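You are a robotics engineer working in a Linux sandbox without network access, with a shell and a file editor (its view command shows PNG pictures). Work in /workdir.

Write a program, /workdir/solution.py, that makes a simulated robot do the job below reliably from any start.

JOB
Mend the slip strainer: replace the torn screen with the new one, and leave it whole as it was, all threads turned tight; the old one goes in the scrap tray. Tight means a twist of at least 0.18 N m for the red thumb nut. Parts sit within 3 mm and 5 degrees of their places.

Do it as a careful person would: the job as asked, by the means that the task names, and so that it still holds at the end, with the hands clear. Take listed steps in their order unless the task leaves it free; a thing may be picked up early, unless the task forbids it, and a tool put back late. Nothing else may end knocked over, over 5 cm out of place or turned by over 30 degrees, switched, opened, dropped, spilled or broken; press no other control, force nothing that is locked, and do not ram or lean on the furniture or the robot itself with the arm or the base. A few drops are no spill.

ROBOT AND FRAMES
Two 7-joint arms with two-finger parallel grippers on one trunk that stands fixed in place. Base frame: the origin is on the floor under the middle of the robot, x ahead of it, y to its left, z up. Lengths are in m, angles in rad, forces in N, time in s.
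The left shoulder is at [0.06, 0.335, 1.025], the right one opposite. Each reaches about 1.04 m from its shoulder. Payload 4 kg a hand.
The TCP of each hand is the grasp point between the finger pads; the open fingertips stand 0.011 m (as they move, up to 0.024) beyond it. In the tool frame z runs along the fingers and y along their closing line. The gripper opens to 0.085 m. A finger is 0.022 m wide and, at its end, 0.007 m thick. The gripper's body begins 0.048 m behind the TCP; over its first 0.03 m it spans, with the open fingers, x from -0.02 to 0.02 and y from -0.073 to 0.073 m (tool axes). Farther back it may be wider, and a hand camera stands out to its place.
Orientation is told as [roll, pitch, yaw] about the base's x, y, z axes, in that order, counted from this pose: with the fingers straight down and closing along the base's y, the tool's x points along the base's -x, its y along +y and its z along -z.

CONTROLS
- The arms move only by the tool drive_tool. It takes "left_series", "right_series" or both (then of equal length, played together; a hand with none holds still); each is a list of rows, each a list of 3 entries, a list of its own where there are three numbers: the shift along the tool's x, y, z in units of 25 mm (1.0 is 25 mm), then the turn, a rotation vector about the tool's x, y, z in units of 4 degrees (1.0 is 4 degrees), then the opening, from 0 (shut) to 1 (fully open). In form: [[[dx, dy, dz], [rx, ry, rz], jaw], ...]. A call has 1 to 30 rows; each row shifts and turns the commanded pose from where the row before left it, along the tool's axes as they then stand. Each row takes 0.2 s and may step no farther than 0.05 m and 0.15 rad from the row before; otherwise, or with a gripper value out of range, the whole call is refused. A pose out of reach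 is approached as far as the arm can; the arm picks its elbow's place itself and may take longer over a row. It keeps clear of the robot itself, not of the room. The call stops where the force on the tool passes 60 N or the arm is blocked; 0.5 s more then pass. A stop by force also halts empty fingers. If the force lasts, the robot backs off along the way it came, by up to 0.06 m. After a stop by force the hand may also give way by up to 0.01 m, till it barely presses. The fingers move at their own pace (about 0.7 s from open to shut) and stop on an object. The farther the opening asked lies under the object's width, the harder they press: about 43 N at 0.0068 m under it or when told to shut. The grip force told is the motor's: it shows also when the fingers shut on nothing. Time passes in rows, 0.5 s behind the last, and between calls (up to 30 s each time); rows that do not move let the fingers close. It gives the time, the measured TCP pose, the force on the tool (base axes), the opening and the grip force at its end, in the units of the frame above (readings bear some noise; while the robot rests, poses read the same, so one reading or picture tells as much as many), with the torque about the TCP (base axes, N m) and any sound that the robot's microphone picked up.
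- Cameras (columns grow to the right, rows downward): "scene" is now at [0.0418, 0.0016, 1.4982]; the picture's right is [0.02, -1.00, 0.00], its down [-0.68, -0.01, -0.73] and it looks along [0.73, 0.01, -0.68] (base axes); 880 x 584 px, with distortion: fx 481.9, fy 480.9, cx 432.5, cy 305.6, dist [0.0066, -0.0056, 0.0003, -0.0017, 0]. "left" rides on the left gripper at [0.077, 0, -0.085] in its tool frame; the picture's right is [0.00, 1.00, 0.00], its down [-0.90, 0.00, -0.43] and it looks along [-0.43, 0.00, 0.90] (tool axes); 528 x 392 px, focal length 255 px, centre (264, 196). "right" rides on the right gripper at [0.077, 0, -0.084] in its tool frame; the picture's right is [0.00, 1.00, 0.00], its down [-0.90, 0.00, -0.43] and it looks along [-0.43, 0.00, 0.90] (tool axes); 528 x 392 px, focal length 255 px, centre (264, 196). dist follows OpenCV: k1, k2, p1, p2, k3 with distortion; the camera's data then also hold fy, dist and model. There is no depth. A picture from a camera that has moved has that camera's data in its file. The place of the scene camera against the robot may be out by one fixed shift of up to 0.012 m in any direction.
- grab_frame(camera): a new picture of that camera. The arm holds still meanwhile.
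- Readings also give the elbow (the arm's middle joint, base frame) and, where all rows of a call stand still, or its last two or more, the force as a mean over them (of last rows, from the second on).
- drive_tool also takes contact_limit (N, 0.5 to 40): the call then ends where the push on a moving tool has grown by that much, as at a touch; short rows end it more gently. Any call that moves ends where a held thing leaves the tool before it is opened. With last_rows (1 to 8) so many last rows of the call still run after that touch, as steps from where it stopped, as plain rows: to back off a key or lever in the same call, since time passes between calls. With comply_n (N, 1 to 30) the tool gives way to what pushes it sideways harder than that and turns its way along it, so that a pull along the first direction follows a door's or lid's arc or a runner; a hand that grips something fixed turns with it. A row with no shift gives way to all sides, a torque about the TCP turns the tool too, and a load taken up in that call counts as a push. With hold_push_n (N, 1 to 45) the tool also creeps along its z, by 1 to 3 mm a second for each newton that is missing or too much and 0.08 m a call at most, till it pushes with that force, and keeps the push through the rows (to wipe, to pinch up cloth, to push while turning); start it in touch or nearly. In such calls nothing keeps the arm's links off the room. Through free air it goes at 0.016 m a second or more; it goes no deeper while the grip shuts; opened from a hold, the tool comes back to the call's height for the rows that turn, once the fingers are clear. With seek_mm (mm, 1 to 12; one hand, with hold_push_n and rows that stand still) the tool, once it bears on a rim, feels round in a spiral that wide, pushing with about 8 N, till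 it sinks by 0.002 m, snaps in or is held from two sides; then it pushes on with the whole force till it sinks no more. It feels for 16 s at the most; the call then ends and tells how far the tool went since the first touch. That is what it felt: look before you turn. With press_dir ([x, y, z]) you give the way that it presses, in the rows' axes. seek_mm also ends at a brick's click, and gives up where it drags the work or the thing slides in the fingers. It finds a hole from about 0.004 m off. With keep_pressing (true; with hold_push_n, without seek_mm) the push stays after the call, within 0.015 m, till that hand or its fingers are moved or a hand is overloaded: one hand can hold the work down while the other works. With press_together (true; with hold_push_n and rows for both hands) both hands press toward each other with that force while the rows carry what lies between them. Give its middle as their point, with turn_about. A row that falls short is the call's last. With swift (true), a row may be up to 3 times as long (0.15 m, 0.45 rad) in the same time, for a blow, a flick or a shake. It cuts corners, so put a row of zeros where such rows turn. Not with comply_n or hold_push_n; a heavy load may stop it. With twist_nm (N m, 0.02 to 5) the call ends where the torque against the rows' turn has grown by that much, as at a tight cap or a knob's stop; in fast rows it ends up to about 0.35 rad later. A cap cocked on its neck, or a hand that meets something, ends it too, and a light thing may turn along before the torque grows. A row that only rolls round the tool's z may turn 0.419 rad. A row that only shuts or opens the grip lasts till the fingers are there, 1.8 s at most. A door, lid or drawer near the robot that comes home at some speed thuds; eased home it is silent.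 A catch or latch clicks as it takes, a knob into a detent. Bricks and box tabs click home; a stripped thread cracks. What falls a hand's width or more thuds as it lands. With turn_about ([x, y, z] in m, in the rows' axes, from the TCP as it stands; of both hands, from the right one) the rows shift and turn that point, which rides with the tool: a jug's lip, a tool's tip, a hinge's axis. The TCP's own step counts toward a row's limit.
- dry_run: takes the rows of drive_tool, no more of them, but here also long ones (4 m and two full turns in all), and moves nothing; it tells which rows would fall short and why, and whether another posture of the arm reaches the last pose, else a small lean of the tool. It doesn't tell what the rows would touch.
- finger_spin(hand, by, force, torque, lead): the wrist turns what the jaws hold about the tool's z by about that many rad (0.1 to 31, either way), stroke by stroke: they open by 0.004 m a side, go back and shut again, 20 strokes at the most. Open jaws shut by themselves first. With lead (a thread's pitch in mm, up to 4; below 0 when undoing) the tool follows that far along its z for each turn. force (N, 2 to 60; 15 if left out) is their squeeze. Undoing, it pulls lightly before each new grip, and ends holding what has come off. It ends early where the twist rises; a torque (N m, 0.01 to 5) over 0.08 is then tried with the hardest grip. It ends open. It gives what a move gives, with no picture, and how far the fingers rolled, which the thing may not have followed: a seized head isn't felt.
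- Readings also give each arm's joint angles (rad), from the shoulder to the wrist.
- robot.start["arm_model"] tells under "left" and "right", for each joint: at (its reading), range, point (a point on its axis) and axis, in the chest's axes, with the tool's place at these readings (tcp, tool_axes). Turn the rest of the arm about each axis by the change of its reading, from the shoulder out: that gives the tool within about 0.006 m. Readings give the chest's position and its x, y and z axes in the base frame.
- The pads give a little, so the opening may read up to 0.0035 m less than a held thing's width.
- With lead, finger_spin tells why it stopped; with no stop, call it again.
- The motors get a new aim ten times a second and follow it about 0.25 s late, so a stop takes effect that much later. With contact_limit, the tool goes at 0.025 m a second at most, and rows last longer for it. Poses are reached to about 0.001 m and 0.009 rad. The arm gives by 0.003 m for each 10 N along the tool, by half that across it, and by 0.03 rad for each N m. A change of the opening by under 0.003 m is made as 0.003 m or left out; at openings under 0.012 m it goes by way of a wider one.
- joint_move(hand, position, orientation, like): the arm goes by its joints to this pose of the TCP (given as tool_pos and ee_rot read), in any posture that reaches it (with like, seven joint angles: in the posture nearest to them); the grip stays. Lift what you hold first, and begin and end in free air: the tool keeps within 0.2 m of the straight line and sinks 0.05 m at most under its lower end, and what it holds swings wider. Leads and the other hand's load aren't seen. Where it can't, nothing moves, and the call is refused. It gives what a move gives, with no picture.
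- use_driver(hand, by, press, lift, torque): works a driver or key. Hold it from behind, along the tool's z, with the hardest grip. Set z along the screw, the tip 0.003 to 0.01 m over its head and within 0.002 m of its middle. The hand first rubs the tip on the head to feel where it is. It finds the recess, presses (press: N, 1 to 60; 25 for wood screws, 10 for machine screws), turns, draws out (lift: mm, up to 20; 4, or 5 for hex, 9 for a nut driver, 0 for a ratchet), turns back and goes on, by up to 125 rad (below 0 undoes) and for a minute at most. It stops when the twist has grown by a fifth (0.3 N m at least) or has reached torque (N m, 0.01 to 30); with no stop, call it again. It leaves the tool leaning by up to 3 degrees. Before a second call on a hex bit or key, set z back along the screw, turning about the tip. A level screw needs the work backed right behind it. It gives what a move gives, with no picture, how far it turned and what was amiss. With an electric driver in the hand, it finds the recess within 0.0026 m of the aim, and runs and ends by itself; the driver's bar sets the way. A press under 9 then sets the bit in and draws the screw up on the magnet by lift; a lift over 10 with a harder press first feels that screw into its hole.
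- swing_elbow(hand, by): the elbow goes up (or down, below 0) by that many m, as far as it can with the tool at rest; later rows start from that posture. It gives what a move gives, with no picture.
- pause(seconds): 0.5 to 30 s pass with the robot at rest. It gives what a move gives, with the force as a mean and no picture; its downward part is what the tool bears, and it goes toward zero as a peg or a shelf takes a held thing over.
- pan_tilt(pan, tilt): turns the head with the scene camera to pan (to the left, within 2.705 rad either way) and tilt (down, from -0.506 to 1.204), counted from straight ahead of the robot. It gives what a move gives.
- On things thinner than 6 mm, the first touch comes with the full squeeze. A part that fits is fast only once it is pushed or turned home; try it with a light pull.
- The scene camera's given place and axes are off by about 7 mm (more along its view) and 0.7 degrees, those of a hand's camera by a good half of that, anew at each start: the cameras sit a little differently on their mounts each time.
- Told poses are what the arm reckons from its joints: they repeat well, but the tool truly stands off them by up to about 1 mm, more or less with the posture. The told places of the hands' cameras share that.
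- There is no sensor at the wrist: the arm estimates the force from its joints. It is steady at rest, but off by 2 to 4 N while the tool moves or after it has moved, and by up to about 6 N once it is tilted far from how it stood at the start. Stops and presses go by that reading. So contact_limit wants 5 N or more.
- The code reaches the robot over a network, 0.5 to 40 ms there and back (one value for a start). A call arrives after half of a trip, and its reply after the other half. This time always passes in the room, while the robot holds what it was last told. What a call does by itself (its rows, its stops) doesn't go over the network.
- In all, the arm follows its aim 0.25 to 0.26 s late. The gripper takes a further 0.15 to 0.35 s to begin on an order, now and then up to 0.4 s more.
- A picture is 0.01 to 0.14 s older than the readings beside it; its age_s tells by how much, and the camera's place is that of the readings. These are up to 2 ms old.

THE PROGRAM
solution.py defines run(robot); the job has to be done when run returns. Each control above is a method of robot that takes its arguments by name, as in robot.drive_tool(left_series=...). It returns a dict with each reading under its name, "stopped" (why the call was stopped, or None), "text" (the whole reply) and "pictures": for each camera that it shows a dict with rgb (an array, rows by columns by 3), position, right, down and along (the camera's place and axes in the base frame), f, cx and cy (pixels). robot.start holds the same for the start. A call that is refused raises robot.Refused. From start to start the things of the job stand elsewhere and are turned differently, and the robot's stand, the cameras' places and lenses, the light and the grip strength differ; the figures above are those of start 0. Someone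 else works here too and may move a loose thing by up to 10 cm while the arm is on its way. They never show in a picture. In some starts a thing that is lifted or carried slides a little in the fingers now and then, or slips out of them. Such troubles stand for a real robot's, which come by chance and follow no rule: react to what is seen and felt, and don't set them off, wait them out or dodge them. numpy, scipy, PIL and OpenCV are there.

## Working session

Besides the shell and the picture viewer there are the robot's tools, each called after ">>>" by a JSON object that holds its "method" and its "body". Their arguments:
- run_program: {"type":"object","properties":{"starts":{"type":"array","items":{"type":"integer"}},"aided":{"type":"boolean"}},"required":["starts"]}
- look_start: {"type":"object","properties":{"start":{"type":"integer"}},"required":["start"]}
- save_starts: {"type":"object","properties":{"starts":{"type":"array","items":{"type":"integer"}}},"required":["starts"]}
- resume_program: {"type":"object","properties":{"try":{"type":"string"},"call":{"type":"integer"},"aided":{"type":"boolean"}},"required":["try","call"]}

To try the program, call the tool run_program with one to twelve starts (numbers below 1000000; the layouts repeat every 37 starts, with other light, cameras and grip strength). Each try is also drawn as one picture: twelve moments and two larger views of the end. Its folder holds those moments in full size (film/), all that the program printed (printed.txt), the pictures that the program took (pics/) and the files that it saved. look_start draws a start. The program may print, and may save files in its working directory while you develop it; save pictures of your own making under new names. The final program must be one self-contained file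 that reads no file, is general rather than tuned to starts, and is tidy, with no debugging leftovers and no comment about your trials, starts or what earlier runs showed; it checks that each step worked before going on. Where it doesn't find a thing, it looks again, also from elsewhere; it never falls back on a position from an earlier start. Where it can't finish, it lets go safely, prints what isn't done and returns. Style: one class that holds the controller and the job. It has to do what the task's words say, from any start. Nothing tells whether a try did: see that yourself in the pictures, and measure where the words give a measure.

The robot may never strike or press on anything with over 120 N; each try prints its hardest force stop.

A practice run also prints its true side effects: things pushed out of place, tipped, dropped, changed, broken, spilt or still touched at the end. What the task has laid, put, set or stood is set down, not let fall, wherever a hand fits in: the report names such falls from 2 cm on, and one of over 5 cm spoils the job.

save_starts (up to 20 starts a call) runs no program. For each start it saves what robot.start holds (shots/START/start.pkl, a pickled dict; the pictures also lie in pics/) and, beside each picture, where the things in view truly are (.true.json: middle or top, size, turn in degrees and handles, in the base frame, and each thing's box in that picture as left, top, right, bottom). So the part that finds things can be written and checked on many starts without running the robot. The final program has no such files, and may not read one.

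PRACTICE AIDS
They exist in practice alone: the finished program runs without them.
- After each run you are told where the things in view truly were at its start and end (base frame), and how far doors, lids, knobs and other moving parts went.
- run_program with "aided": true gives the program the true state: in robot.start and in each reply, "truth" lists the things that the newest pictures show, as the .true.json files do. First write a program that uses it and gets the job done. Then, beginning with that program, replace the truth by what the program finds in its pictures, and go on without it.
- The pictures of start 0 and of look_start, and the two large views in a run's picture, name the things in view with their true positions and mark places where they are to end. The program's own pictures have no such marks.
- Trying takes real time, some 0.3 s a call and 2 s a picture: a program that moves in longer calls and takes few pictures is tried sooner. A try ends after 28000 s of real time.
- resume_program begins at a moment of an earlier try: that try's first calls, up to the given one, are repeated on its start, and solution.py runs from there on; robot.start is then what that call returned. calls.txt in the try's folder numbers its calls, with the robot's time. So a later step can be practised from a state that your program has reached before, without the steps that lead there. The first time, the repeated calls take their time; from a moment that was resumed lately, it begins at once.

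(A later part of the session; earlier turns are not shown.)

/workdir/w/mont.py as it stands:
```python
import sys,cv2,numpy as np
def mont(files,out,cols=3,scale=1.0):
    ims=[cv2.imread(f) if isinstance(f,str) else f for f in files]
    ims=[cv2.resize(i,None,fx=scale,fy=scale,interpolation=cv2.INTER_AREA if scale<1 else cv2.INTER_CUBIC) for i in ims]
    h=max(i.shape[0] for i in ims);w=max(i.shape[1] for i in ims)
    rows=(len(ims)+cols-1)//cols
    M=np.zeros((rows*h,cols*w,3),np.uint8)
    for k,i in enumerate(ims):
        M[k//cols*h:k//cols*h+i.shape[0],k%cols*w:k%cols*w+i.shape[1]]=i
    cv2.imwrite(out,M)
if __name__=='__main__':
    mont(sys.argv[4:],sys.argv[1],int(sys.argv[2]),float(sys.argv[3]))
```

```bash
cd /workdir; cat > w/base0.py <<'E'
import numpy as np, cv2, pickle
from scipy.spatial.transform import Rotation as Rot
R0=np.diag([-1.,1.,-1.])
def ori(yaw=0,pitch=0,roll=0): return Rot.from_euler('xyz',[roll,pitch,yaw]).as_matrix()@R0
class B:
    def __init__(s,robot):
        s.r=robot; s.last=robot.start; s.jaw={'left':1.,'right':1.}; s.st=dict(robot.start); s.n=0
    def take(s,rep,show=False):
        s.last=rep; s.st.update(rep)
        if show: print(rep['text'])
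        return rep
    def pose(s,h):
        return np.array(s.st[h+'_tool_pos']),Rot.from_euler('xyz',s.st[h+'_ee_rot']).as_matrix()@R0
    def rows(s,h,p,R,jaw,step=0.04,turn=0.14,n=None):
        p0,Ra=s.pose(h); R=Ra if R is None else R
        rv=Rot.from_matrix(Ra.T@R).as_rotvec(); d=np.array(p)-p0
        n=n or max(1,int(np.ceil(np.linalg.norm(d)/step)),int(np.ceil(np.linalg.norm(rv)/turn)))
        out=[]
        for i in range(n):
            Ri=Ra@Rot.from_rotvec(rv*i/n).as_matrix()
            out.append([(Ri.T@d/n/0.025).tolist(),(rv/n/np.radians(4)).tolist(),jaw])
        return out
    def go(s,h,p,R=None,jaw=None,step=0.04,show=False,**kw):
        if jaw is not None: s.jaw[h]=jaw
        rows=s.rows(h,p,R,s.jaw[h],step)
        for i in range(0,len(rows),30):
            rep=s.take(s.r.drive_tool(**{h+'_series':rows[i:i+30]},**kw),show)
            if rep['stopped']: print('STOP',rep['stopped']); break
        print(h,'go',np.round(p,4),'->',rep[h+'_tool_pos'],rep[h+'_ee_rot'],'F',rep[h+'_ft_force'],'w',rep[h+'_grip_width'],rep[h+'_joint angles'],list(rep.get('pictures',{})))
        return rep
    def grab(s,c):
        rep=s.take(s.r.grab_frame(camera=c)); return rep['pictures'][c]
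E
cat w/base0.py > solution.py; cat >> solution.py <<'E'
def run(robot):
    b=B(robot)
    T=robot.start['truth']; print(T)
    print([m for m in dir(robot) if not m.startswith('_')])
    b.go('left',[0.35,0.45,1.15],ori(),show=True)
    b.go('right',[0.35,-0.45,1.15],ori())
    print(robot.pan_tilt(pan=0.05,tilt=0.85)['text'])
    b.grab('scene')
    b.go('right',[0.56,0.046,1.02],ori()); b.grab('right')
    b.go('right',[0.57,0.046,0.94],ori()); b.grab('right')
    b.go('right',[0.599,-0.039,0.94],ori()); b.grab('right')
    b.go('right',[0.599,-0.039,0.905],ori()); b.grab('right')
    b.go('right',[0.50,0.046,0.98],ori())
    b.go('right',[0.49,0.046,0.87],ori(0,-0.6)); b.grab('right')
    b.go('right',[0.45,0.046,1.1],ori())
    b.go('right',[0.40,-0.3,1.1],ori())
    b.go('left',[0.73,0.131,1.0],ori()); b.grab('left')
    b.go('left',[0.76,0.131,0.95],ori()); b.grab('left')
    b.go('left',[0.76,0.131,1.0],ori(0,-0.6)); b.grab('left')
    b.go('left',[0.6,0.131,1.0],ori(0,0)); 
    for h in ('left','right'):
      for p in ([0.85,0.05,0.78],[0.9,0.1,0.78],[0.85,-0.1,0.78],[0.8,0.33,0.78],[0.8,-0.3,0.78],[0.7,-0.15,0.88],[0.7,0.3,0.88]):
        print(h,p,robot.dry_run(**{h+'_series':b.rows(h,p,ori(),1.)})['text'])
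E
```

```text
(no output)
```

>>> {"method": "run_program", "body": {"starts": [0], "aided": true}}

```text
start 0: the program ran to its end; ended at 31 s after 38 calls; force stops 0; side effects: none; picture: runs/003_start0/film.png
truly, at the start (base frame, m): strainer stand middle [0.599, 0.046, 0.811], turned -90.0 degrees; new screen middle [0.769, 0.131, 0.76], turned 48.0 degrees; brush bridge middle [0.599, 0.046, 0.853], turned -90.0 degrees; red thumb nut middle [0.599, 0.131, 0.876], turned -90.0 degrees; red thumb nut middle [0.599, -0.039, 0.876], turned -90.0 degrees; torn screen middle [0.599, 0.046, 0.827], turned -90.0 degrees; mend scrap top [0.65, -0.228, 0.744], turned -90.0 degrees; square rod middle [0.605, 0.324, 0.781], turned -90.0 degrees; square rod middle [0.605, 0.36, 0.781], turned -90.0 degrees; square rod middle [0.605, 0.396, 0.781], turned -90.0 degrees; rod block middle [0.605, 0.36, 0.752], turned -90.0 degrees; upturned bud vase middle [0.745, 0.36, 0.799], turned -90.0 degrees
truly, at the end (base frame, m): strainer stand middle [0.599, 0.046, 0.811], turned -90.0 degrees; new screen middle [0.769, 0.131, 0.76], turned 48.0 degrees; brush bridge middle [0.599, 0.046, 0.853], turned -90.0 degrees; red thumb nut middle [0.599, 0.131, 0.876], turned -90.0 degrees; red thumb nut middle [0.599, -0.039, 0.876], turned -90.0 degrees; torn screen middle [0.599, 0.046, 0.827], turned -90.0 degrees; mend scrap top [0.65, -0.228, 0.744], turned -90.0 degrees; square rod middle [0.605, 0.324, 0.781], turned -90.0 degrees; square rod middle [0.605, 0.36, 0.781], turned -90.0 degrees; upturned bud vase middle [0.745, 0.36, 0.799], turned -90.0 degrees; rod block middle [0.605, 0.36, 0.752], turned -90.0 degrees; square rod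 middle [0.605, 0.396, 0.781], turned -90.0 degrees; bisque collar middle [0.745, 0.36, 0.755], turned -90.0 degrees; leaflet middle [0.984, 0.005, 0.873], turned -91.0 degrees; scrap tray middle [0.65, -0.228, 0.754], turned -90.0 degrees
lear posture reaches the last pose from here)
left [0.85, -0.1, 0.78] left hand would fall short: row 5, 6, 7, 8, 9, 10, 11 (row 5: joint 4 at its end (1 is at the shoulder); short by 0.012 m and 0.0 rad; no clear posture reaches the last pose from here)
left [0.8, 0.33, 0.78] left hand would fall short: row 9 (row 9: joint 7 at its end (1 is at the shoulder); short by 0.018 m and 0.0 rad; no clear posture reaches the last pose from here; it does with the tool turned by [0.0, -0.262, 0.0] rad about the base axes)
left [0.8, -0.3, 0.78] left hand would fall short: row 6, 7, 8, 9, 10, 11, 12, 13, 14 (row 6: joint 4 at its end (1 is at the shoulder); short by 0.035 m and 0.0 rad; no clear posture reaches the last pose from here)
left [0.7, -0.15, 0.88] left hand would fall short: row 6, 7, 8, 9 (row 6: joint 4 at its end (1 is at the shoulder); short by 0.019 m and 0.0 rad; no clear posture reaches the last pose from here; it does with the tool turned by [-0.367, -0.367, 0.0] rad about the base axes)
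left [0.7, 0.3, 0.88] every row is in reach
right [0.85, 0.05, 0.78] right hand would fall short: row 13, 14, 15, 16, 17 (row 13: joint 4 at its end (1 is at the shoulder); short by 0.03 m and 0.0 rad; no clear posture reaches the last pose from here)
right [0.9, 0.1, 0.78] right hand would fall short: row 12, 13, 14, 15, 16, 17, 18 (row 12: joint 4 at its end (1 is at the shoulder); short by 0.026 m and 0.0 rad; no clear posture reaches the last pose from here)
right [0.85, -0.1, 0.78] right hand would fall short: row 13, 14, 15 (row 13: joint 4 at its end (1 is at the shoulder); short by 0.039 m and 0.0 rad; no clear posture reaches the last pose from here; it does with the tool turned by [0.0, -0.524, 0.0] rad about the base axes)
right [0.8, 0.33, 0.78] right hand would fall short: row 12, 13, 14, 15, 16, 17, 18, 19, 20, 21 (row 12: the arm would meet the other arm; short by 0.029 m and 0.0 rad; no clear posture reaches the last pose from here)
right [0.8, -0.3, 0.78] right hand would fall short: row 13 (row 13: joint 7 at its end (1 is at the shoulder); short by 0.013 m and 0.0 rad; no clear posture reaches the last pose from here; it does with the tool turned by [0.0, -0.262, 0.0] rad about the base axes)
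right [0.7, -0.15, 0.88] every row is in reach
right [0.7, 0.3, 0.88] right hand would fall short: row 11, 12, 13, 14, 15, 16, 17, 18 (row 11: the arm would meet the other arm; short by 0.03 m and 0.0 rad; no clear posture reaches the last pose from here)
```

```bash
cd /workdir; ls runs/003_start0 runs/003_start0/pics; cut -c1-420 runs/003_start0/printed.txt; head -20 runs/003_start0/calls.txt | cut -c1-300
```

```text
runs/003_start0:
calls.txt
film
film.png
pics
printed.txt
solution.py

runs/003_start0/pics:
000_left.json
000_left.png
000_right.json
000_right.png
000_scene.json
000_scene.png
005_scene.json
005_scene.png
007_right.json
007_right.png
009_right.json
009_right.png
012_right.json
012_right.png
014_right.json
014_right.png
017_right.json
017_right.png
023_left.json
023_left.png
025_left.json
025_left.png
027_left.json
027_left.png
[{'name': 'strainer stand', 'centre': [0.599, 0.046, 0.811], 'size': [0.21, 0.13, 0.142], 'yaw': -90.0, 'tilt': 0, 'foot_top_z': [0.74, 0.882]}, {'name': 'new screen', 'centre': [0.769, 0.131, 0.76], 'size': [0.115, 0.115, 0.04], 'yaw': 48.0, 'tilt': 0, 'foot_top_z': [0.74, 0.78]}, {'name': 'brush bridge', 'centre': [0.599, 0.046, 0.853], 'size': [0.2, 0.088, 0.082], 'yaw': -90.0, 'tilt': 0, 'foot_top_z': [0.812, 0.8
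['Refused', 'start']
time_s: 3.5
left_tool_pos: [0.3499, 0.4505, 1.1508]
left_ee_rot: [-0.002, -0.004, 0.0]
left_ft_force: [0.5, 0.0, 1.4]
left_wrist_torque: [-0.08, 0.04, 0.03]
left_grip_width: 0.0851
left_gripper_force: 0.0
left_joint angles: [-1.627, 0.387, -1.744, 1.499, 0.382, 1.698, 3.063]
left_elbow: [0.039, 0.4821, 1.417]
right_tool_pos: [0.4214, -0.1838, 1.1416]
right_ee_rot: [0.002, 0.0, 0.0]
right_ft_force: [-0.7, -0.9, 0.3]
right_wrist_torque: [0.43, 0.02, 0.3]
right_grip_width: 0.0851
right_gripper_force: 0.1
right_joint angles: [-0.15, 0.244, -0.714, 1.332, 0.159, 1.621, 2.601]
right_elbow: [0.1561, -0.3508, 1.4342]
left joints allow a turn about the tool's z of: [0.524, -6.283]
chest position: [0.0, 0.0001, 1.0251]
chest axes: [[1.0, 0.0001, -0.0001], [-0.0001, 1.0, 0.0], [0.0001, 0.0, 1.0]]
head pan, tilt: [0.017, 0.747]
left go [0.35 0.45 1.15] -> [0.3499, 0.4505, 1.1508] [-0.002, -0.004, 0.0] F [0.5, 0.0, 1.4] w 0.0851 [-1.627, 0.387, -1.744, 1.499, 0.382, 1.698, 3.063] []
right go [ 0.35 -0.45  1.15] -> [0.3495, -0.4501, 1.1511] [0.005, -0.004, 0.0] F [-1.1, 1.6, 0.3] w 0.0851 [-1.625, 0.387, -1.744, 1.499, 0.38, 1.7, 3.063] []
time_s: 7.7
left_tool_pos: [0.3494, 0.4498, 1.1499]
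left_ee_rot: [0.003, 0.0, 0.0]
left_ft_force: [-0.7, -1.2, 1.0]
left_wrist_torque: [0.12, -0.03, 0.15]
left_grip_width: 0.0851
left_gripper_force: 0.1
left_joint angles: [-1.621, 0.382, -1.738, 1.503, 0.382, 1.698, 3.063]
left_elbow: [0.0399, 0.4799, 1.4181]
right_tool_pos: [0.3498, -0.4499, 1.1508]
right_ee_rot: [0.0, 0.0, 0.0]
right_ft_force: [-1.9, 1.0, 1.7]
right_wrist_torque: [0.11, -0.45, 0.12]
right_grip_width: 0.0851
right_gripper_force: 0.1
right_joint angles: [-1.618, 0.384, -1.737, 1.497, 0.38, 1.7, 3.061]
right_elbow: [0.0399, -0.481, 1.417]
chest position: [0.0, 0.0001, 1.0251]
chest axes: [[1.0, 0.0, 0.0], [0.0, 1.0, 0.0], [0.0, 0.0, 1.0]]
head pan, tilt: [0.051, 0.852]
right go [0.56  0.046 1.02 ] -> [0.5599, 0.0451, 1.0144] [-0.01, 0.005, -0.004] F [-2.4, 0.3, 0.2] w 0.0851 [0.408, 0.967, -0.941, 0.644, 0.742, 1.745, 2.217] []
right go [0.57  0.046 0.94 ] -> [0.5697, 0.0467, 0.9402] [0.002, -0.002, 0.007] F [-2.6, 1.4, 2.5] w 0.0851 [0.34, 1.025, -0.96, 0.824, 0.775, 1.56, 2.164] []
right go [ 0.599 -0.039  0.94 ] -> [0.598, -0.0392, 0.9397] [0.006, 0.0, 0.002] F [-1.8, 2.3, -0.3] w 0.0851 [0.145, 0.979, -0.972, 0.958, 0.754, 1.504, 2.255] []
right go [ 0.599 -0.039  0.905] -> [0.5996, -0.0389, 0.9068] [-0.007, 0.004, -0.007] F [-1.2, 2.4, 0.8] w 0.0851 [0.141, 1.023, -0.976, 0.995, 0.794, 1.461, 2.218] []
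right go [0.5   0.046 0.98 ] -> [0.5, 0.0457, 0.9787] [0.004, -0.002, 0.0] F [-1.9, -0.8, -0.2] w 0.0851 [0.307, 0.88, -1.002, 1.047, 0.709, 1.525, 2.016] []
right go [0.49  0.046 0.87 ] -> [0.4902, 0.045, 0.8708] [-0.002, -0.6, -0.002] F [-2.2, 3.5, 1.8] w 0.0851 [0.627, 0.709, -0.531, 1.78, 1.306, 0.866, 1.162] []
right go [0.45  0.046 1.1  ] -> [0.4499, 0.0457, 1.1] [0.004, -0.002, 0.004] F [-1.4, 0.9, 1.7] w 0.0851 [0.429, 0.688, -0.848, 0.88, 0.504, 1.738, 2.089] []
right go [ 0.4 -0.3  1.1] -> [0.3991, -0.3005, 1.1009] [-0.003, 0.003, -0.003] F [-0.2, 1.9, 1.8] w 0.0851 [-0.738, 0.147, -0.951, 1.587, 0.122, 1.473, 2.918] []
left go [0.73  0.131 1.   ] -> [0.7099, 0.147, 1.0081] [-0.003, -0.004, 0.0] F [-1.0, 0.0, 0.8] w 0.0851 [0.258, 1.159, -0.892, 0.056, 0.873, 1.943, 2.836] []
left go [0.76  0.131 0.95 ] -> [0.7151, 0.1456, 0.9993] [-0.004, -0.007, 0.002] F [-0.3, 0.5, 0.8] w 0.0851 [0.265, 1.178, -0.887, 0.038, 0.874, 1.932, 2.843] []
left go [0.76  0.131 1.   ] -> [0.7598, 0.1315, 1.0008] [-0.003, -0.6, 0.002] F [-0.9, -1.0, 0.7] w 0.0851 [-0.061, 0.846, -0.922, 1.192, 1.145, 1.002, 2.164] []
left go [0.6   0.131 1.   ] -> [0.6007, 0.1318, 1.001] [0.005, -0.01, -0.003] F [-1.9, 0.7, 1.4] w 0.0851 [-0.051, 0.871, -1.054, 1.014, 0.738, 1.587, 2.367] []
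left [0.85, 0.05, 0.78] left hand would fall short: row 6, 7, 8, 9 (row 6: joint 4 at its end (1 is at the shoulder); short by 0.04 m and 0.0 rad; no clear posture reaches the last pose from here)
left [0.9, 0.1, 0.78] left hand would fall short: row 5, 6, 7, 8, 9, 10 (row 5: joint 4 at its end (1 is at the shoulder); short by 0.01 m and 0.0 rad; no clear posture reaches the last pose from here)
left [0.85, -0.1, 0.78] left hand would fall short: row 5, 6, 7, 8, 9, 10, 11 (row 5: joint 4 at its end (1 is at the shoulder); short by 0.012 m and 0.0 rad; no clear posture reaches the last pose from here)
left [0.8, 0.33, 0.78] left hand would fall short: row 9 (row 9: joint 7 at its end (1 is at the shoulder); short by 0.018 m and 0.0 rad; no clear posture reaches the last pose from here; it does with the tool turned by [0.0, -0.262, 0.0] rad about the base axes)
left [0.8, -0.3, 0.78] left hand would fall short: row 6, 7, 8, 9, 10, 11, 12, 13, 14 (row 6: joint 4 at its end (1 is at the shoulder); short by 0.035 m and 0.0 rad; no clear posture reaches the last pose from here)
left [0.7, -0.15, 0.88] left hand would fall short: row 6, 7, 8, 9 (row 6: joint 4 at its end (1 is at the shoulder); short by 0.019 m and 0.0 rad; no clear posture reaches the last pose from here; it does with the tool turned by [-0.367, -0.367, 0.0] rad about the base axes)
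left [0.7, 0.3, 0.88] every row is in reach
right [0.85, 0.05, 0.78] right hand would fall short: row 13, 14, 15, 16, 17 (row 13: joint 4 at its end (1 is at the shoulder); short by 0.03 m and 0.0 rad; no clear posture reaches the last pose from here)
right [0.9, 0.1, 0.78] right hand would fall short: row 12, 13, 14, 15, 16, 17, 18 (row 12: joint 4 at its end (1 is at the shoulder); short by 0.026 m and 0.0 rad; no clear posture reaches the last pose from here)
right [0.85, -0.1, 0.78] right hand would fall short: row 13, 14, 15 (row 13: joint 4 at its end (1 is at the shoulder); short by 0.039 m and 0.0 rad; no clear posture reaches the last pose from here; it does with the tool turned by [0.0, -0.524, 0.0] rad about the base axes)
right [0.8, 0.33, 0.78] right hand would fall short: row 12, 13, 14, 15, 16, 17, 18, 19, 20, 21 (row 12: the arm would meet the other arm; short by 0.029 m and 0.0 rad; no clear posture reaches the last pose from here)
right [0.8, -0.3, 0.78] right hand would fall short: row 13 (row 13: joint 7 at its end (1 is at the shoulder); short by 0.013 m and 0.0 rad; no clear posture reaches the last pose from here; it does with the tool turned by [0.0, -0.262, 0.0] rad about the base axes)
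right [0.7, -0.15, 0.88] every row is in reach
right [0.7, 0.3, 0.88] right hand would fall short: row 11, 12, 13, 14, 15, 16, 17, 18 (row 11: the arm would meet the other arm; short by 0.03 m and 0.0 rad; no clear posture reaches the last pose from here)
1 3.5 s drive_tool
2 6.6 s drive_tool
3 7.7 s pan_tilt
4 7.7 s grab_frame
5 11.1 s drive_tool
6 11.1 s grab_frame
7 12.1 s drive_tool
8 12.1 s grab_frame
9 13.2 s drive_tool
10 13.3 s grab_frame
11 14.0 s drive_tool
12 14.0 s grab_frame
13 15.5 s drive_tool
14 17.1 s drive_tool
15 17.1 s grab_frame
16 19.1 s drive_tool
17 21.5 s drive_tool
18 25.3 s drive_tool
19 25.4 s grab_frame
20 26.2 s drive_tool
```

View /workdir/runs/003_start0/film.png

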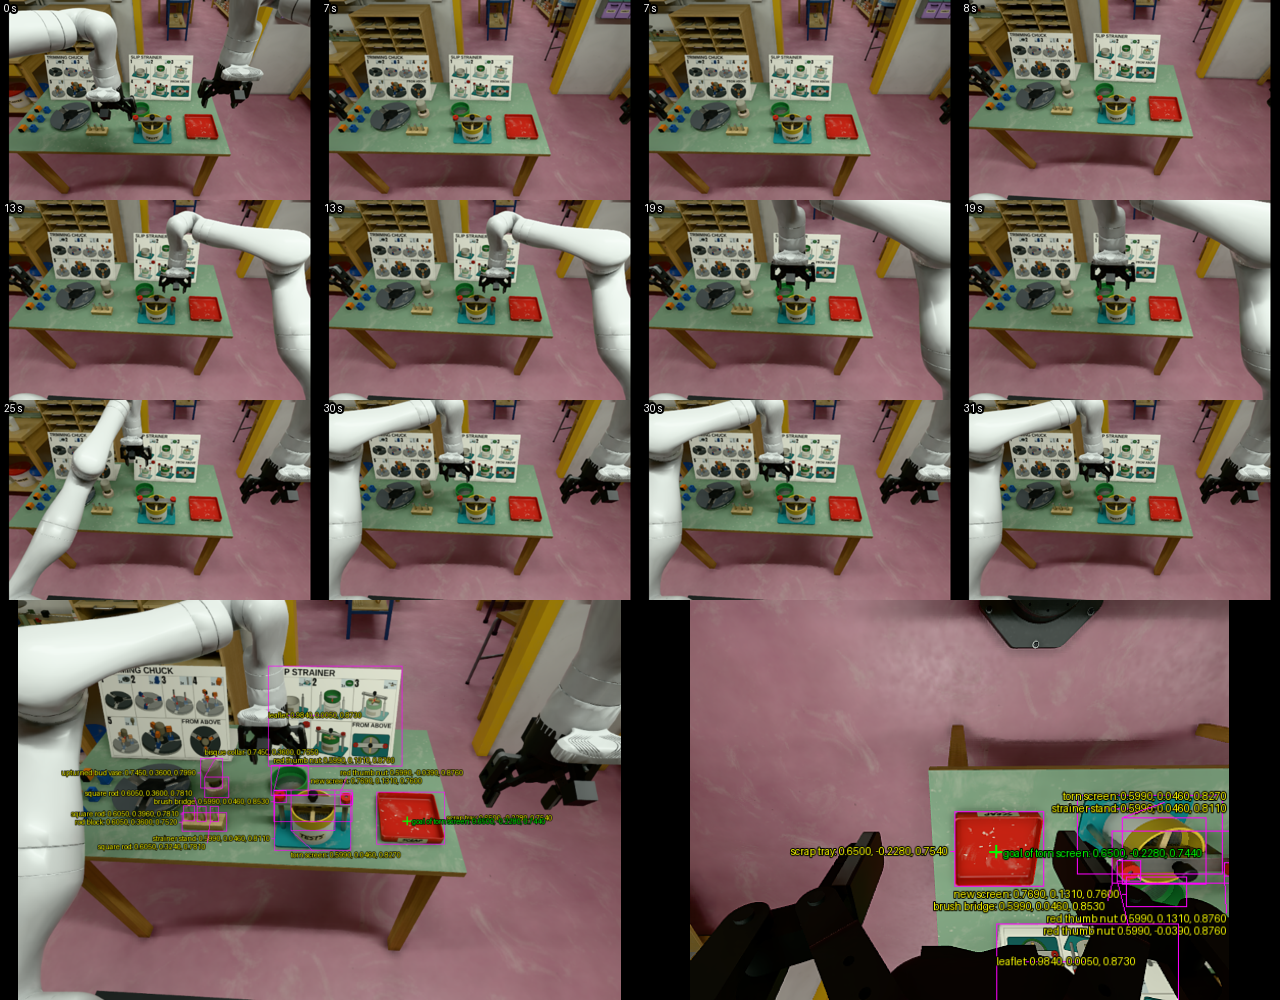

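```bash
cd /workdir; P=runs/003_start0/pics; python3 w/mont.py w/a.png 2 1.6 $P/007_right.png $P/009_right.png $P/012_right.png $P/014_right.png $P/017_right.png $P/023_left.png
```

```text
(no output)
```

View /workdir/w/a.png

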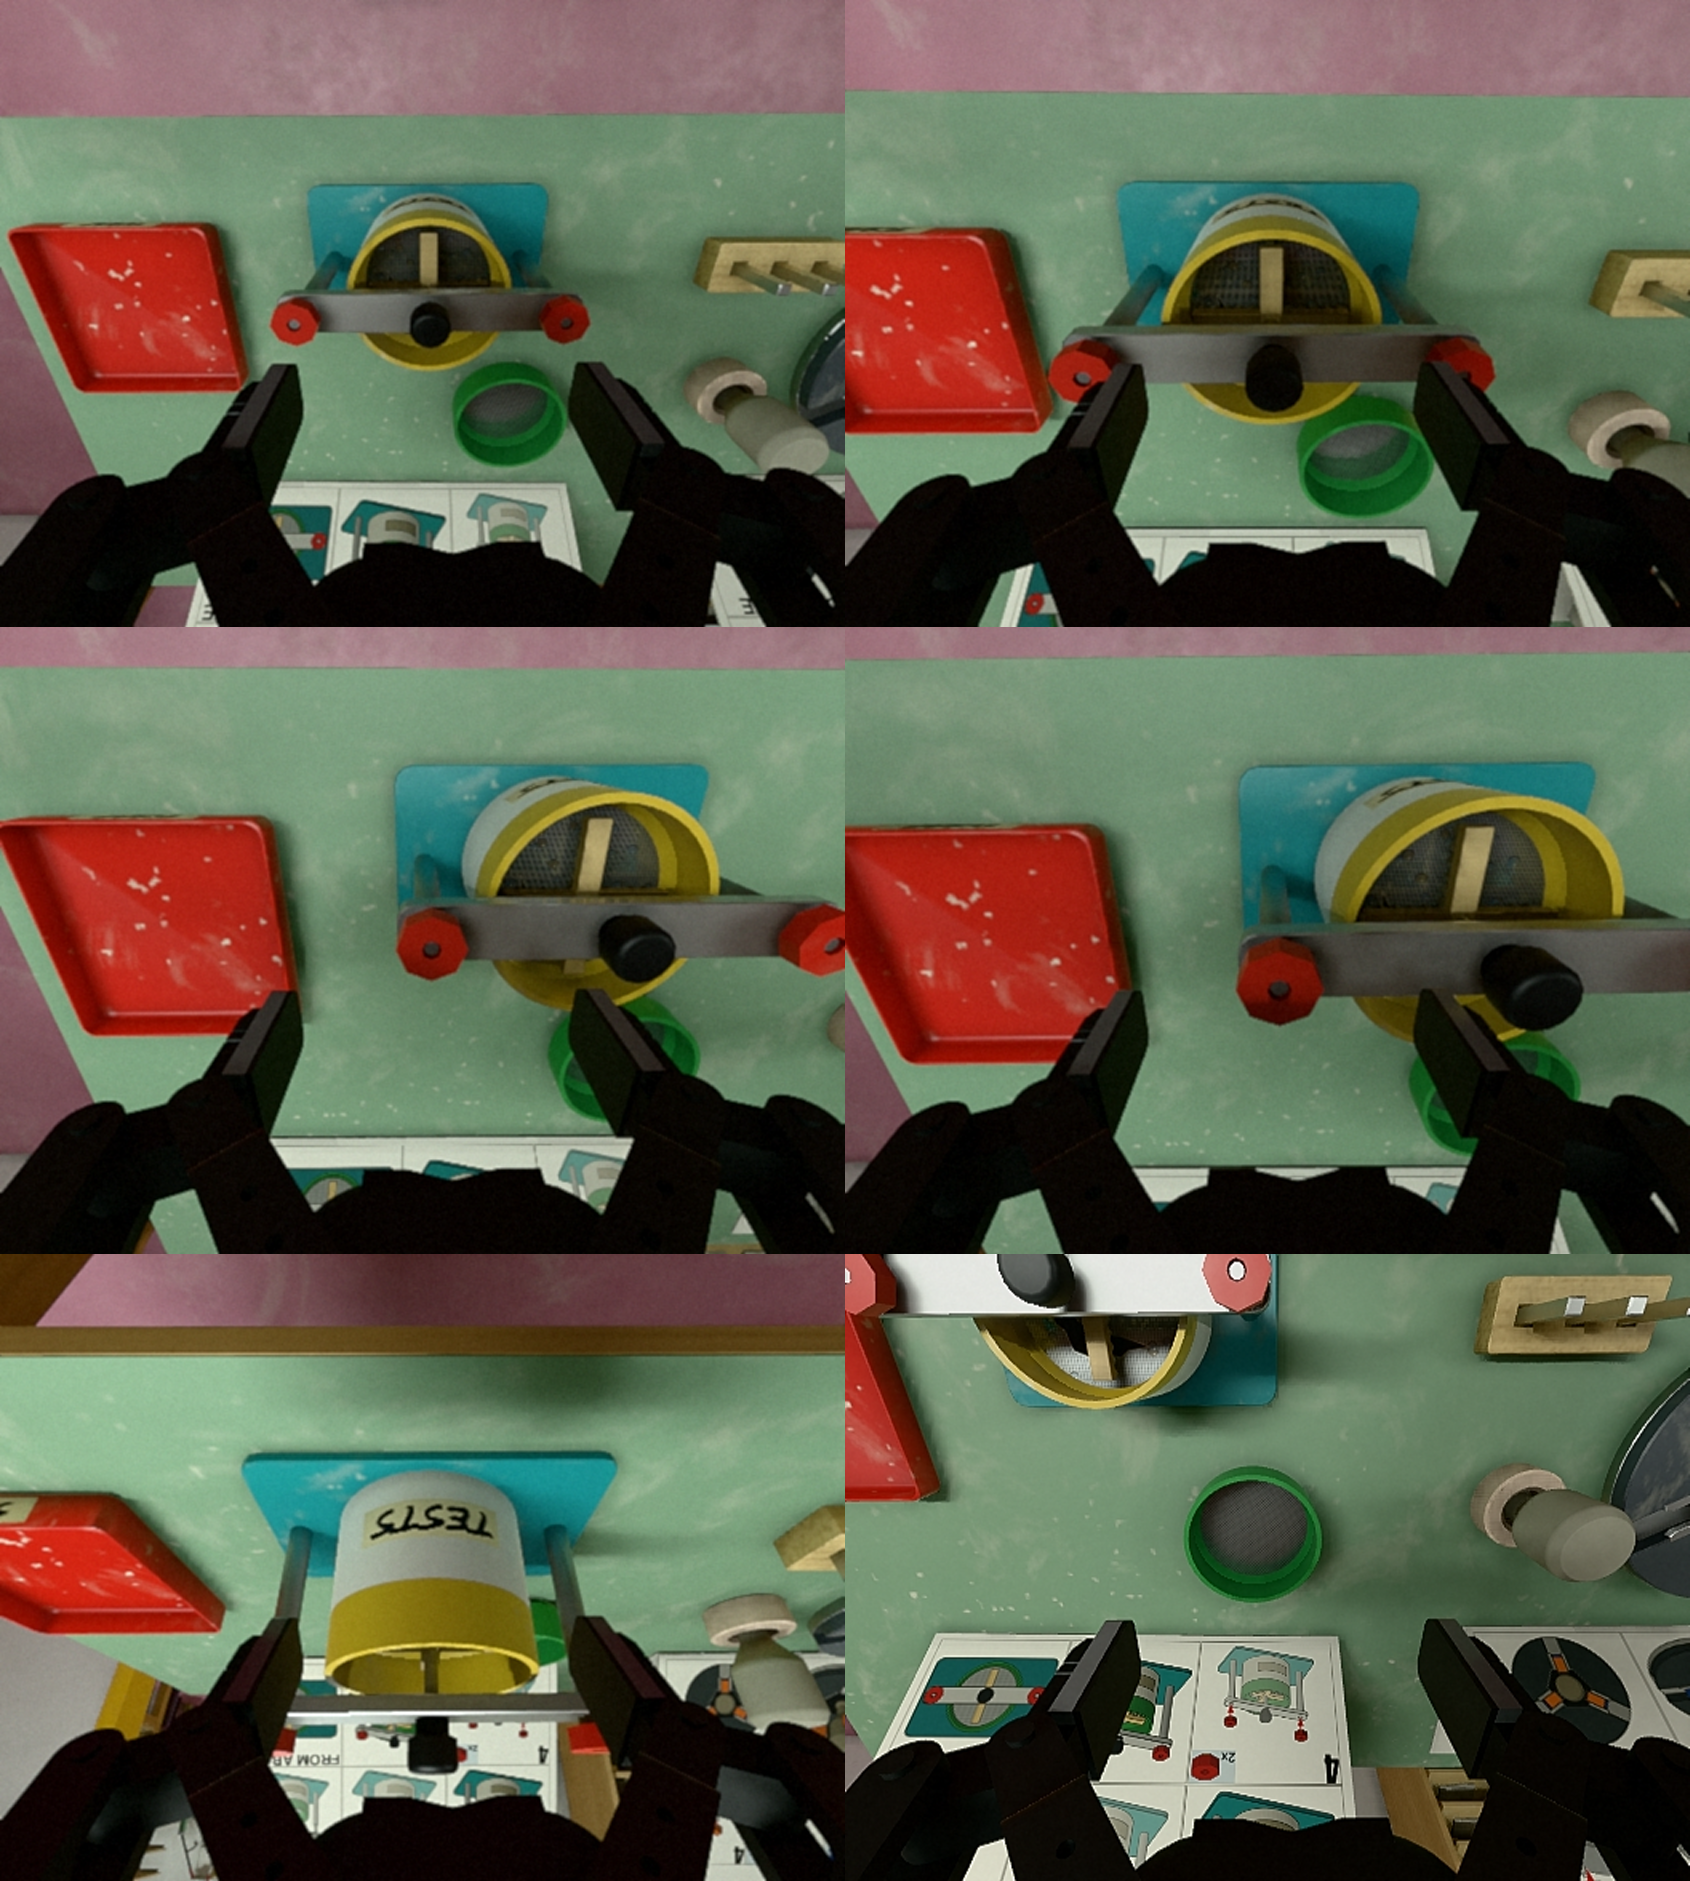

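```bash
cd /workdir; cat w/base0.py > solution.py; cat >> solution.py <<'E'
def short(rep,h):
    print('   t',rep['time_s'],rep[h+'_tool_pos'],rep[h+'_ee_rot'],'F',rep[h+'_ft_force'],'T',rep[h+'_wrist_torque'],'w',rep[h+'_grip_width'],rep[h+'_gripper_force'],'j7',rep[h+'_joint angles'][6],rep['stopped'])
    extra=[l for l in rep['text'].split('\n') if not l.startswith(('left_','right_','chest','head','time_s'))]
    if extra: print('     ',extra)
    k=[k for k in rep if not k.startswith(('left_','right_','chest','head','time_s','text','stopped','truth','pictures'))]
    if k: print('     keys',{a:rep[a] for a in k})
def tr(b,names=('red thumb nut','strainer stand')):
    rep=b.take(b.r.grab_frame(camera='right'))
    print('     truth',[(t['name'],t['centre'],t['yaw'],t['tilt']) for t in rep['truth'] if t['name'] in names])
def run(robot):
    b=B(robot); h='right'
    Z=lambda j,n=1:[[[0,0,0],[0,0,0],j]]*n
    b.go('left',[0.35,0.45,1.15],ori())
    b.go('right',[0.599,-0.039,0.96],ori(),jaw=0.55)
    for i in range(3): short(b.take(robot.pause(seconds=0.5)),h)
    for i in range(3): short(b.take(robot.drive_tool(right_series=Z(.55))),h)
    for i in range(3): short(b.take(robot.drive_tool(right_series=[[[0.02,0,0],[0,0,0],.55]]+Z(.55,3))),h)
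    b.go('right',[0.599,-0.039,0.92],ori())
    for i in range(2): short(b.take(robot.pause(seconds=0.5)),h)
    b.go('right',[0.599,-0.039,0.896],ori())
    for i in range(2): short(b.take(robot.pause(seconds=0.5)),h)
    tr(b)
    short(b.take(robot.drive_tool(right_series=Z(.25,4))),h)
    tr(b)
    for i in range(8):
        rep=b.take(robot.finger_spin(hand=h,by=-6.28,force=30,torque=0.6,lead=-1.5)); short(rep,h)
        tr(b)
        if 'off' in rep['text']: break
    p,R=b.pose(h)
    b.go(h,p+[0,0,0.03],None,jaw=0.2); tr(b)
E
```

```text
(no output)
```

>>> {"method": "run_program", "body": {"starts": [0], "aided": true}}

```text
start 0: the program ran to its end; ended at 271 s after 36 calls; force stops 0; side effects: mend nut is still touched; picture: runs/004_start0/film.png
truly, at the start (base frame, m): strainer stand middle [0.599, 0.046, 0.811], turned -90.0 degrees; new screen middle [0.769, 0.131, 0.76], turned 48.0 degrees; brush bridge middle [0.599, 0.046, 0.853], turned -90.0 degrees; red thumb nut middle [0.599, 0.131, 0.876], turned -90.0 degrees; red thumb nut middle [0.599, -0.039, 0.876], turned -90.0 degrees; torn screen middle [0.599, 0.046, 0.827], turned -90.0 degrees; mend scrap top [0.65, -0.228, 0.744], turned -90.0 degrees; square rod middle [0.605, 0.324, 0.781], turned -90.0 degrees; square rod middle [0.605, 0.36, 0.781], turned -90.0 degrees; square rod middle [0.605, 0.396, 0.781], turned -90.0 degrees; rod block middle [0.605, 0.36, 0.752], turned -90.0 degrees; upturned bud vase middle [0.745, 0.36, 0.799], turned -90.0 degrees
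truly, at the end (base frame, m): strainer stand middle [0.599, 0.046, 0.811], turned -90.0 degrees; new screen middle [0.769, 0.131, 0.76], turned 48.0 degrees; brush bridge middle [0.599, 0.046, 0.853], turned -90.0 degrees; red thumb nut middle [0.599, 0.131, 0.876], turned -90.0 degrees; red thumb nut middle [0.598, -0.039, 0.92], turned 119.0 degrees; torn screen middle [0.599, 0.046, 0.827], turned -90.0 degrees; mend scrap top [0.65, -0.228, 0.744], turned -90.0 degrees; scrap tray middle [0.65, -0.228, 0.754], turned -90.0 degrees; square rod middle [0.605, 0.324, 0.781], turned -90.0 degrees; leaflet middle [0.984, 0.005, 0.873], turned -91.0 degrees; square rod middle [0.605, 0.36, 0.781], turned -90.0 degrees; rod block middle [0.605, 0.36, 0.752], turned -90.0 degrees; upturned bud vase middle [0.745, 0.36, 0.799], turned -90.0 degrees
1, 0.876], -90.0, 0), ('red thumb nut', [0.599, -0.039, 0.878], -90.0, 0)]
   t 135.8 [0.5984, -0.0393, 0.9012] [0.005, 0.004, -0.009] F [-0.9, 2.9, -0.7] T [-0.12, -0.18, 0.12] w 0.0417 0.0 j7 2.36 None
      ['fingers rolled: -6.283', 'strokes: 3']
     keys {'fingers rolled': -6.283, 'strokes': 3}
     truth [('strainer stand', [0.599, 0.046, 0.811], -90.0, 0), ('red thumb nut', [0.599, 0.131, 0.876], -90.0, 0), ('red thumb nut', [0.599, -0.039, 0.88], -91.0, 0)]
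   t 174.3 [0.5989, -0.0392, 0.9021] [-0.003, 0.01, -0.009] F [-0.8, -0.8, 0.5] T [0.38, -0.26, 0.18] w 0.0417 0.0 j7 2.363 None
      ['fingers rolled: -6.283', 'strokes: 3']
     keys {'fingers rolled': -6.283, 'strokes': 3}
     truth [('strainer stand', [0.599, 0.046, 0.811], -90.0, 0), ('red thumb nut', [0.599, 0.131, 0.876], -90.0, 0), ('red thumb nut', [0.599, -0.039, 0.881], -91.0, 0)]
   t 211.9 [0.5987, -0.0389, 0.9034] [-0.016, -0.009, -0.012] F [-2.4, 3.3, 1.4] T [-0.25, -0.53, -0.06] w 0.0417 0.0 j7 2.349 None
      ['fingers rolled: -6.283', 'strokes: 3']
     keys {'fingers rolled': -6.283, 'strokes': 3}
     truth [('strainer stand', [0.599, 0.046, 0.811], -90.0, 0), ('red thumb nut', [0.599, 0.131, 0.876], -90.0, 0), ('red thumb nut', [0.599, -0.039, 0.882], -91.0, 0)]
   t 249.9 [0.5984, -0.0392, 0.9056] [0.007, -0.021, -0.012] F [-1.5, 1.8, -0.5] T [0.13, -0.43, 0.2] w 0.0417 0.1 j7 2.346 None
      ['fingers rolled: -6.283', 'strokes: 3']
     keys {'fingers rolled': -6.283, 'strokes': 3}
     truth [('strainer stand', [0.599, 0.046, 0.811], -90.0, 0), ('red thumb nut', [0.599, 0.131, 0.876], -90.0, 0), ('red thumb nut', [0.599, -0.039, 0.883], -91.0, 0)]
   t 270.1 [0.5986, -0.0396, 0.9113] [-0.01, -0.018, 0.507] F [-2.5, 1.8, 1.0] T [-0.12, -0.47, -0.07] w 0.0277 43.0 j7 2.819 it has come off its thread and is still held
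      ['fingers rolled: -3.665', 'strokes: 2', 'stopped: it has come off its thread and is still held']
     keys {'fingers rolled': -3.665, 'strokes': 2}
     truth [('strainer stand', [0.599, 0.046, 0.811], -90.0, 0), ('red thumb nut', [0.599, 0.131, 0.876], -90.0, 0), ('red thumb nut', [0.599, -0.04, 0.889], 119.0, 3)]
right go [ 0.5986 -0.0396  0.9413] -> [0.5974, -0.0395, 0.9421] [-0.009, -0.018, 0.507] F [-1.6, 1.9, -1.9] w 0.0277 [0.209, 0.895, -0.735, 0.983, 0.571, 1.421, 2.838] []
     truth [('strainer stand', [0.599, 0.046, 0.811], -90.0, 0), ('red thumb nut', [0.599, 0.131, 0.876], -90.0, 0), ('red thumb nut', [0.598, -0.039, 0.92], 119.0, 3)]
```

```bash
cd /workdir; cut -c1-300 runs/004_start0/printed.txt | head -36; P=runs/004_start0/pics; ls $P/*png;  python3 w/mont.py w/a.png 2 1.6 $(ls $P/*right.png | sed -n '2p;3p;$p') $(ls $P/*right.png | tail -2 | head -1)
```

```text
left go [0.35 0.45 1.15] -> [0.3494, 0.4501, 1.1503] [-0.002, -0.004, 0.0] F [0.3, 0.2, 0.9] w 0.0851 [-1.63, 0.386, -1.747, 1.503, 0.382, 1.696, 3.063] []
right go [ 0.599 -0.039  0.96 ] -> [0.5989, -0.0386, 0.9599] [0.0, 0.003, 0.0] F [-0.7, -0.2, 0.9] w 0.0473 [0.271, 0.871, -0.588, 0.904, 0.44, 1.471, 2.417] []
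   t 6.6 [0.5988, -0.0391, 0.96] [0.002, 0.0, 0.0] F [-0.3, 1.1, -0.1] T [-0.15, -0.24, 0.07] w 0.0473 0.0 j7 2.416 None
   t 7.6 [0.5988, -0.0391, 0.9599] [0.002, 0.0, 0.0] F [-0.4, 1.1, -0.2] T [-0.15, -0.24, 0.07] w 0.0473 0.1 j7 2.416 None
   t 8.7 [0.5988, -0.0391, 0.9599] [0.002, 0.0, 0.0] F [-0.4, 1.0, -0.2] T [-0.14, -0.24, 0.08] w 0.0473 0.0 j7 2.416 None
   t 9.4 [0.5988, -0.0391, 0.9599] [0.002, 0.0, 0.0] F [-0.4, 1.0, -0.1] T [-0.14, -0.24, 0.07] w 0.0473 0.0 j7 2.416 None
      ["right joints allow a turn about the tool's z of: [6.109, -0.698]"]
     keys {"right joints allow a turn about the tool's z of": [6.109, -0.698]}
   t 10.1 [0.5988, -0.0391, 0.9599] [0.002, 0.0, 0.0] F [-0.4, 1.0, -0.2] T [-0.13, -0.24, 0.07] w 0.0473 0.1 j7 2.416 None
      ["right joints allow a turn about the tool's z of: [6.109, -0.698]"]
     keys {"right joints allow a turn about the tool's z of": [6.109, -0.698]}
   t 10.9 [0.5988, -0.0391, 0.9599] [0.002, 0.0, 0.0] F [-0.3, 1.0, -0.2] T [-0.14, -0.22, 0.07] w 0.0473 0.0 j7 2.416 None
      ["right joints allow a turn about the tool's z of: [6.109, -0.698]"]
     keys {"right joints allow a turn about the tool's z of": [6.109, -0.698]}
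   t 12.2 [0.5988, -0.0391, 0.9599] [0.002, 0.0, 0.0] F [-0.3, 1.0, -0.3] T [-0.13, -0.22, 0.06] w 0.0473 0.0 j7 2.416 None
      ["right joints allow a turn about the tool's z of: [6.109, -0.698]"]
     keys {"right joints allow a turn about the tool's z of": [6.109, -0.698]}
   t 13.5 [0.5977, -0.0393, 0.9601] [0.002, 0.0, 0.0] F [-1.1, 0.8, 0.8] T [-0.05, -0.28, 0.04] w 0.0473 0.1 j7 2.414 None
      ["right joints allow a turn about the tool's z of: [6.109, -0.698]"]
     keys {"right joints allow a turn about the tool's z of": [6.109, -0.698]}
   t 14.8 [0.5977, -0.0393, 0.96] [0.002, 0.0, 0.0] F [-1.1, 0.9, 0.9] T [-0.07, -0.28, 0.04] w 0.0473 0.1 j7 2.414 None
      ["right joints allow a turn about the tool's z of: [6.109, -0.698]"]
     keys {"right joints allow a turn about the tool's z of": [6.109, -0.698]}
right go [ 0.599 -0.039  0.92 ] -> [0.5987, -0.0398, 0.9196] [0.0, 0.002, 0.0] F [-0.3, 2.9, 1.8] w 0.0473 [0.257, 0.894, -0.581, 0.995, 0.452, 1.365, 2.395] []
   t 16.8 [0.5985, -0.0387, 0.9199] [0.002, 0.0, 0.0] F [-1.3, 1.4, 2.2] T [-0.03, -0.23, 0.36] w 0.0473 0.1 j7 2.395 None
   t 17.8 [0.5985, -0.0387, 0.9199] [0.002, 0.0, 0.0] F [-1.3, 1.4, 2.2] T [-0.03, -0.23, 0.35] w 0.0473 0.0 j7 2.395 None
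right go [ 0.599 -0.039  0.896] -> [0.5989, -0.0385, 0.8966] [-0.005, -0.002, 0.0] F [-1.9, 0.8, 0.5] w 0.0473 [0.26, 0.915, -0.571, 1.03, 0.466, 1.312, 2.379] []
   t 19.6 [0.5989, -0.0389, 0.8963] [-0.007, -0.002, 0.0] F [-2.0, 0.9, 0.5] T [-0.07, -0.54, 0.23] w 0.0473 0.0 j7 2.379 None
   t 20.6 [0.5989, -0.0389, 0.8963] [-0.007, -0.002, 0.0] F [-2.0, 0.9, 0.5] T [-0.06, -0.53, 0.23] w 0.0473 0.1 j7 2.379 None
     truth [('strainer stand', [0.599, 0.046, 0.811], -90.0, 0), ('red thumb nut', [0.599, 0.131, 0.876], -90.0, 0), ('red thumb nut', [0.599, -0.039, 0.876], -90.0, 0)]
   t 22.4 [0.5988, -0.039, 0.8965] [-0.007, -0.002, 0.0] F [-1.8, 1.4, 0.9] T [-0.15, -0.49, 0.23] w 0.0277 33.0 j7 2.379 None
      ["right joints allow a turn about the tool's z of: [6.109, -0.873]"]
     keys {"right joints allow a turn about the tool's z of": [6.109, -0.873]}
     truth [('strainer stand', [0.599, 0.046, 0.811], -90.0, 0), ('red thumb nut', [0.599, 0.131, 0.876], -90.0, 0), ('red thumb nut', [0.599, -0.039, 0.876], -90.0, 0)]
   t 60.1 [0.5993, -0.0394, 0.8978] [0.005, -0.01, -0.004] F [-0.7, 0.9, -1.7] T [-0.05, -0.31, 0.07] w 0.0417 0.0 j7 2.365 None
      ['fingers rolled: -6.283', 'strokes: 3']
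runs/004_start0/pics/000_left.png
runs/004_start0/pics/000_right.png
runs/004_start0/pics/000_scene.png
runs/004_start0/pics/021_right.png
runs/004_start0/pics/024_right.png
runs/004_start0/pics/027_right.png
runs/004_start0/pics/030_right.png
runs/004_start0/pics/033_right.png
runs/004_start0/pics/036_right.png
runs/004_start0/pics/039_right.png
runs/004_start0/pics/042_right.png
runs/004_start0/pics/045_right.png
runs/004_start0/pics/047_right.png
```

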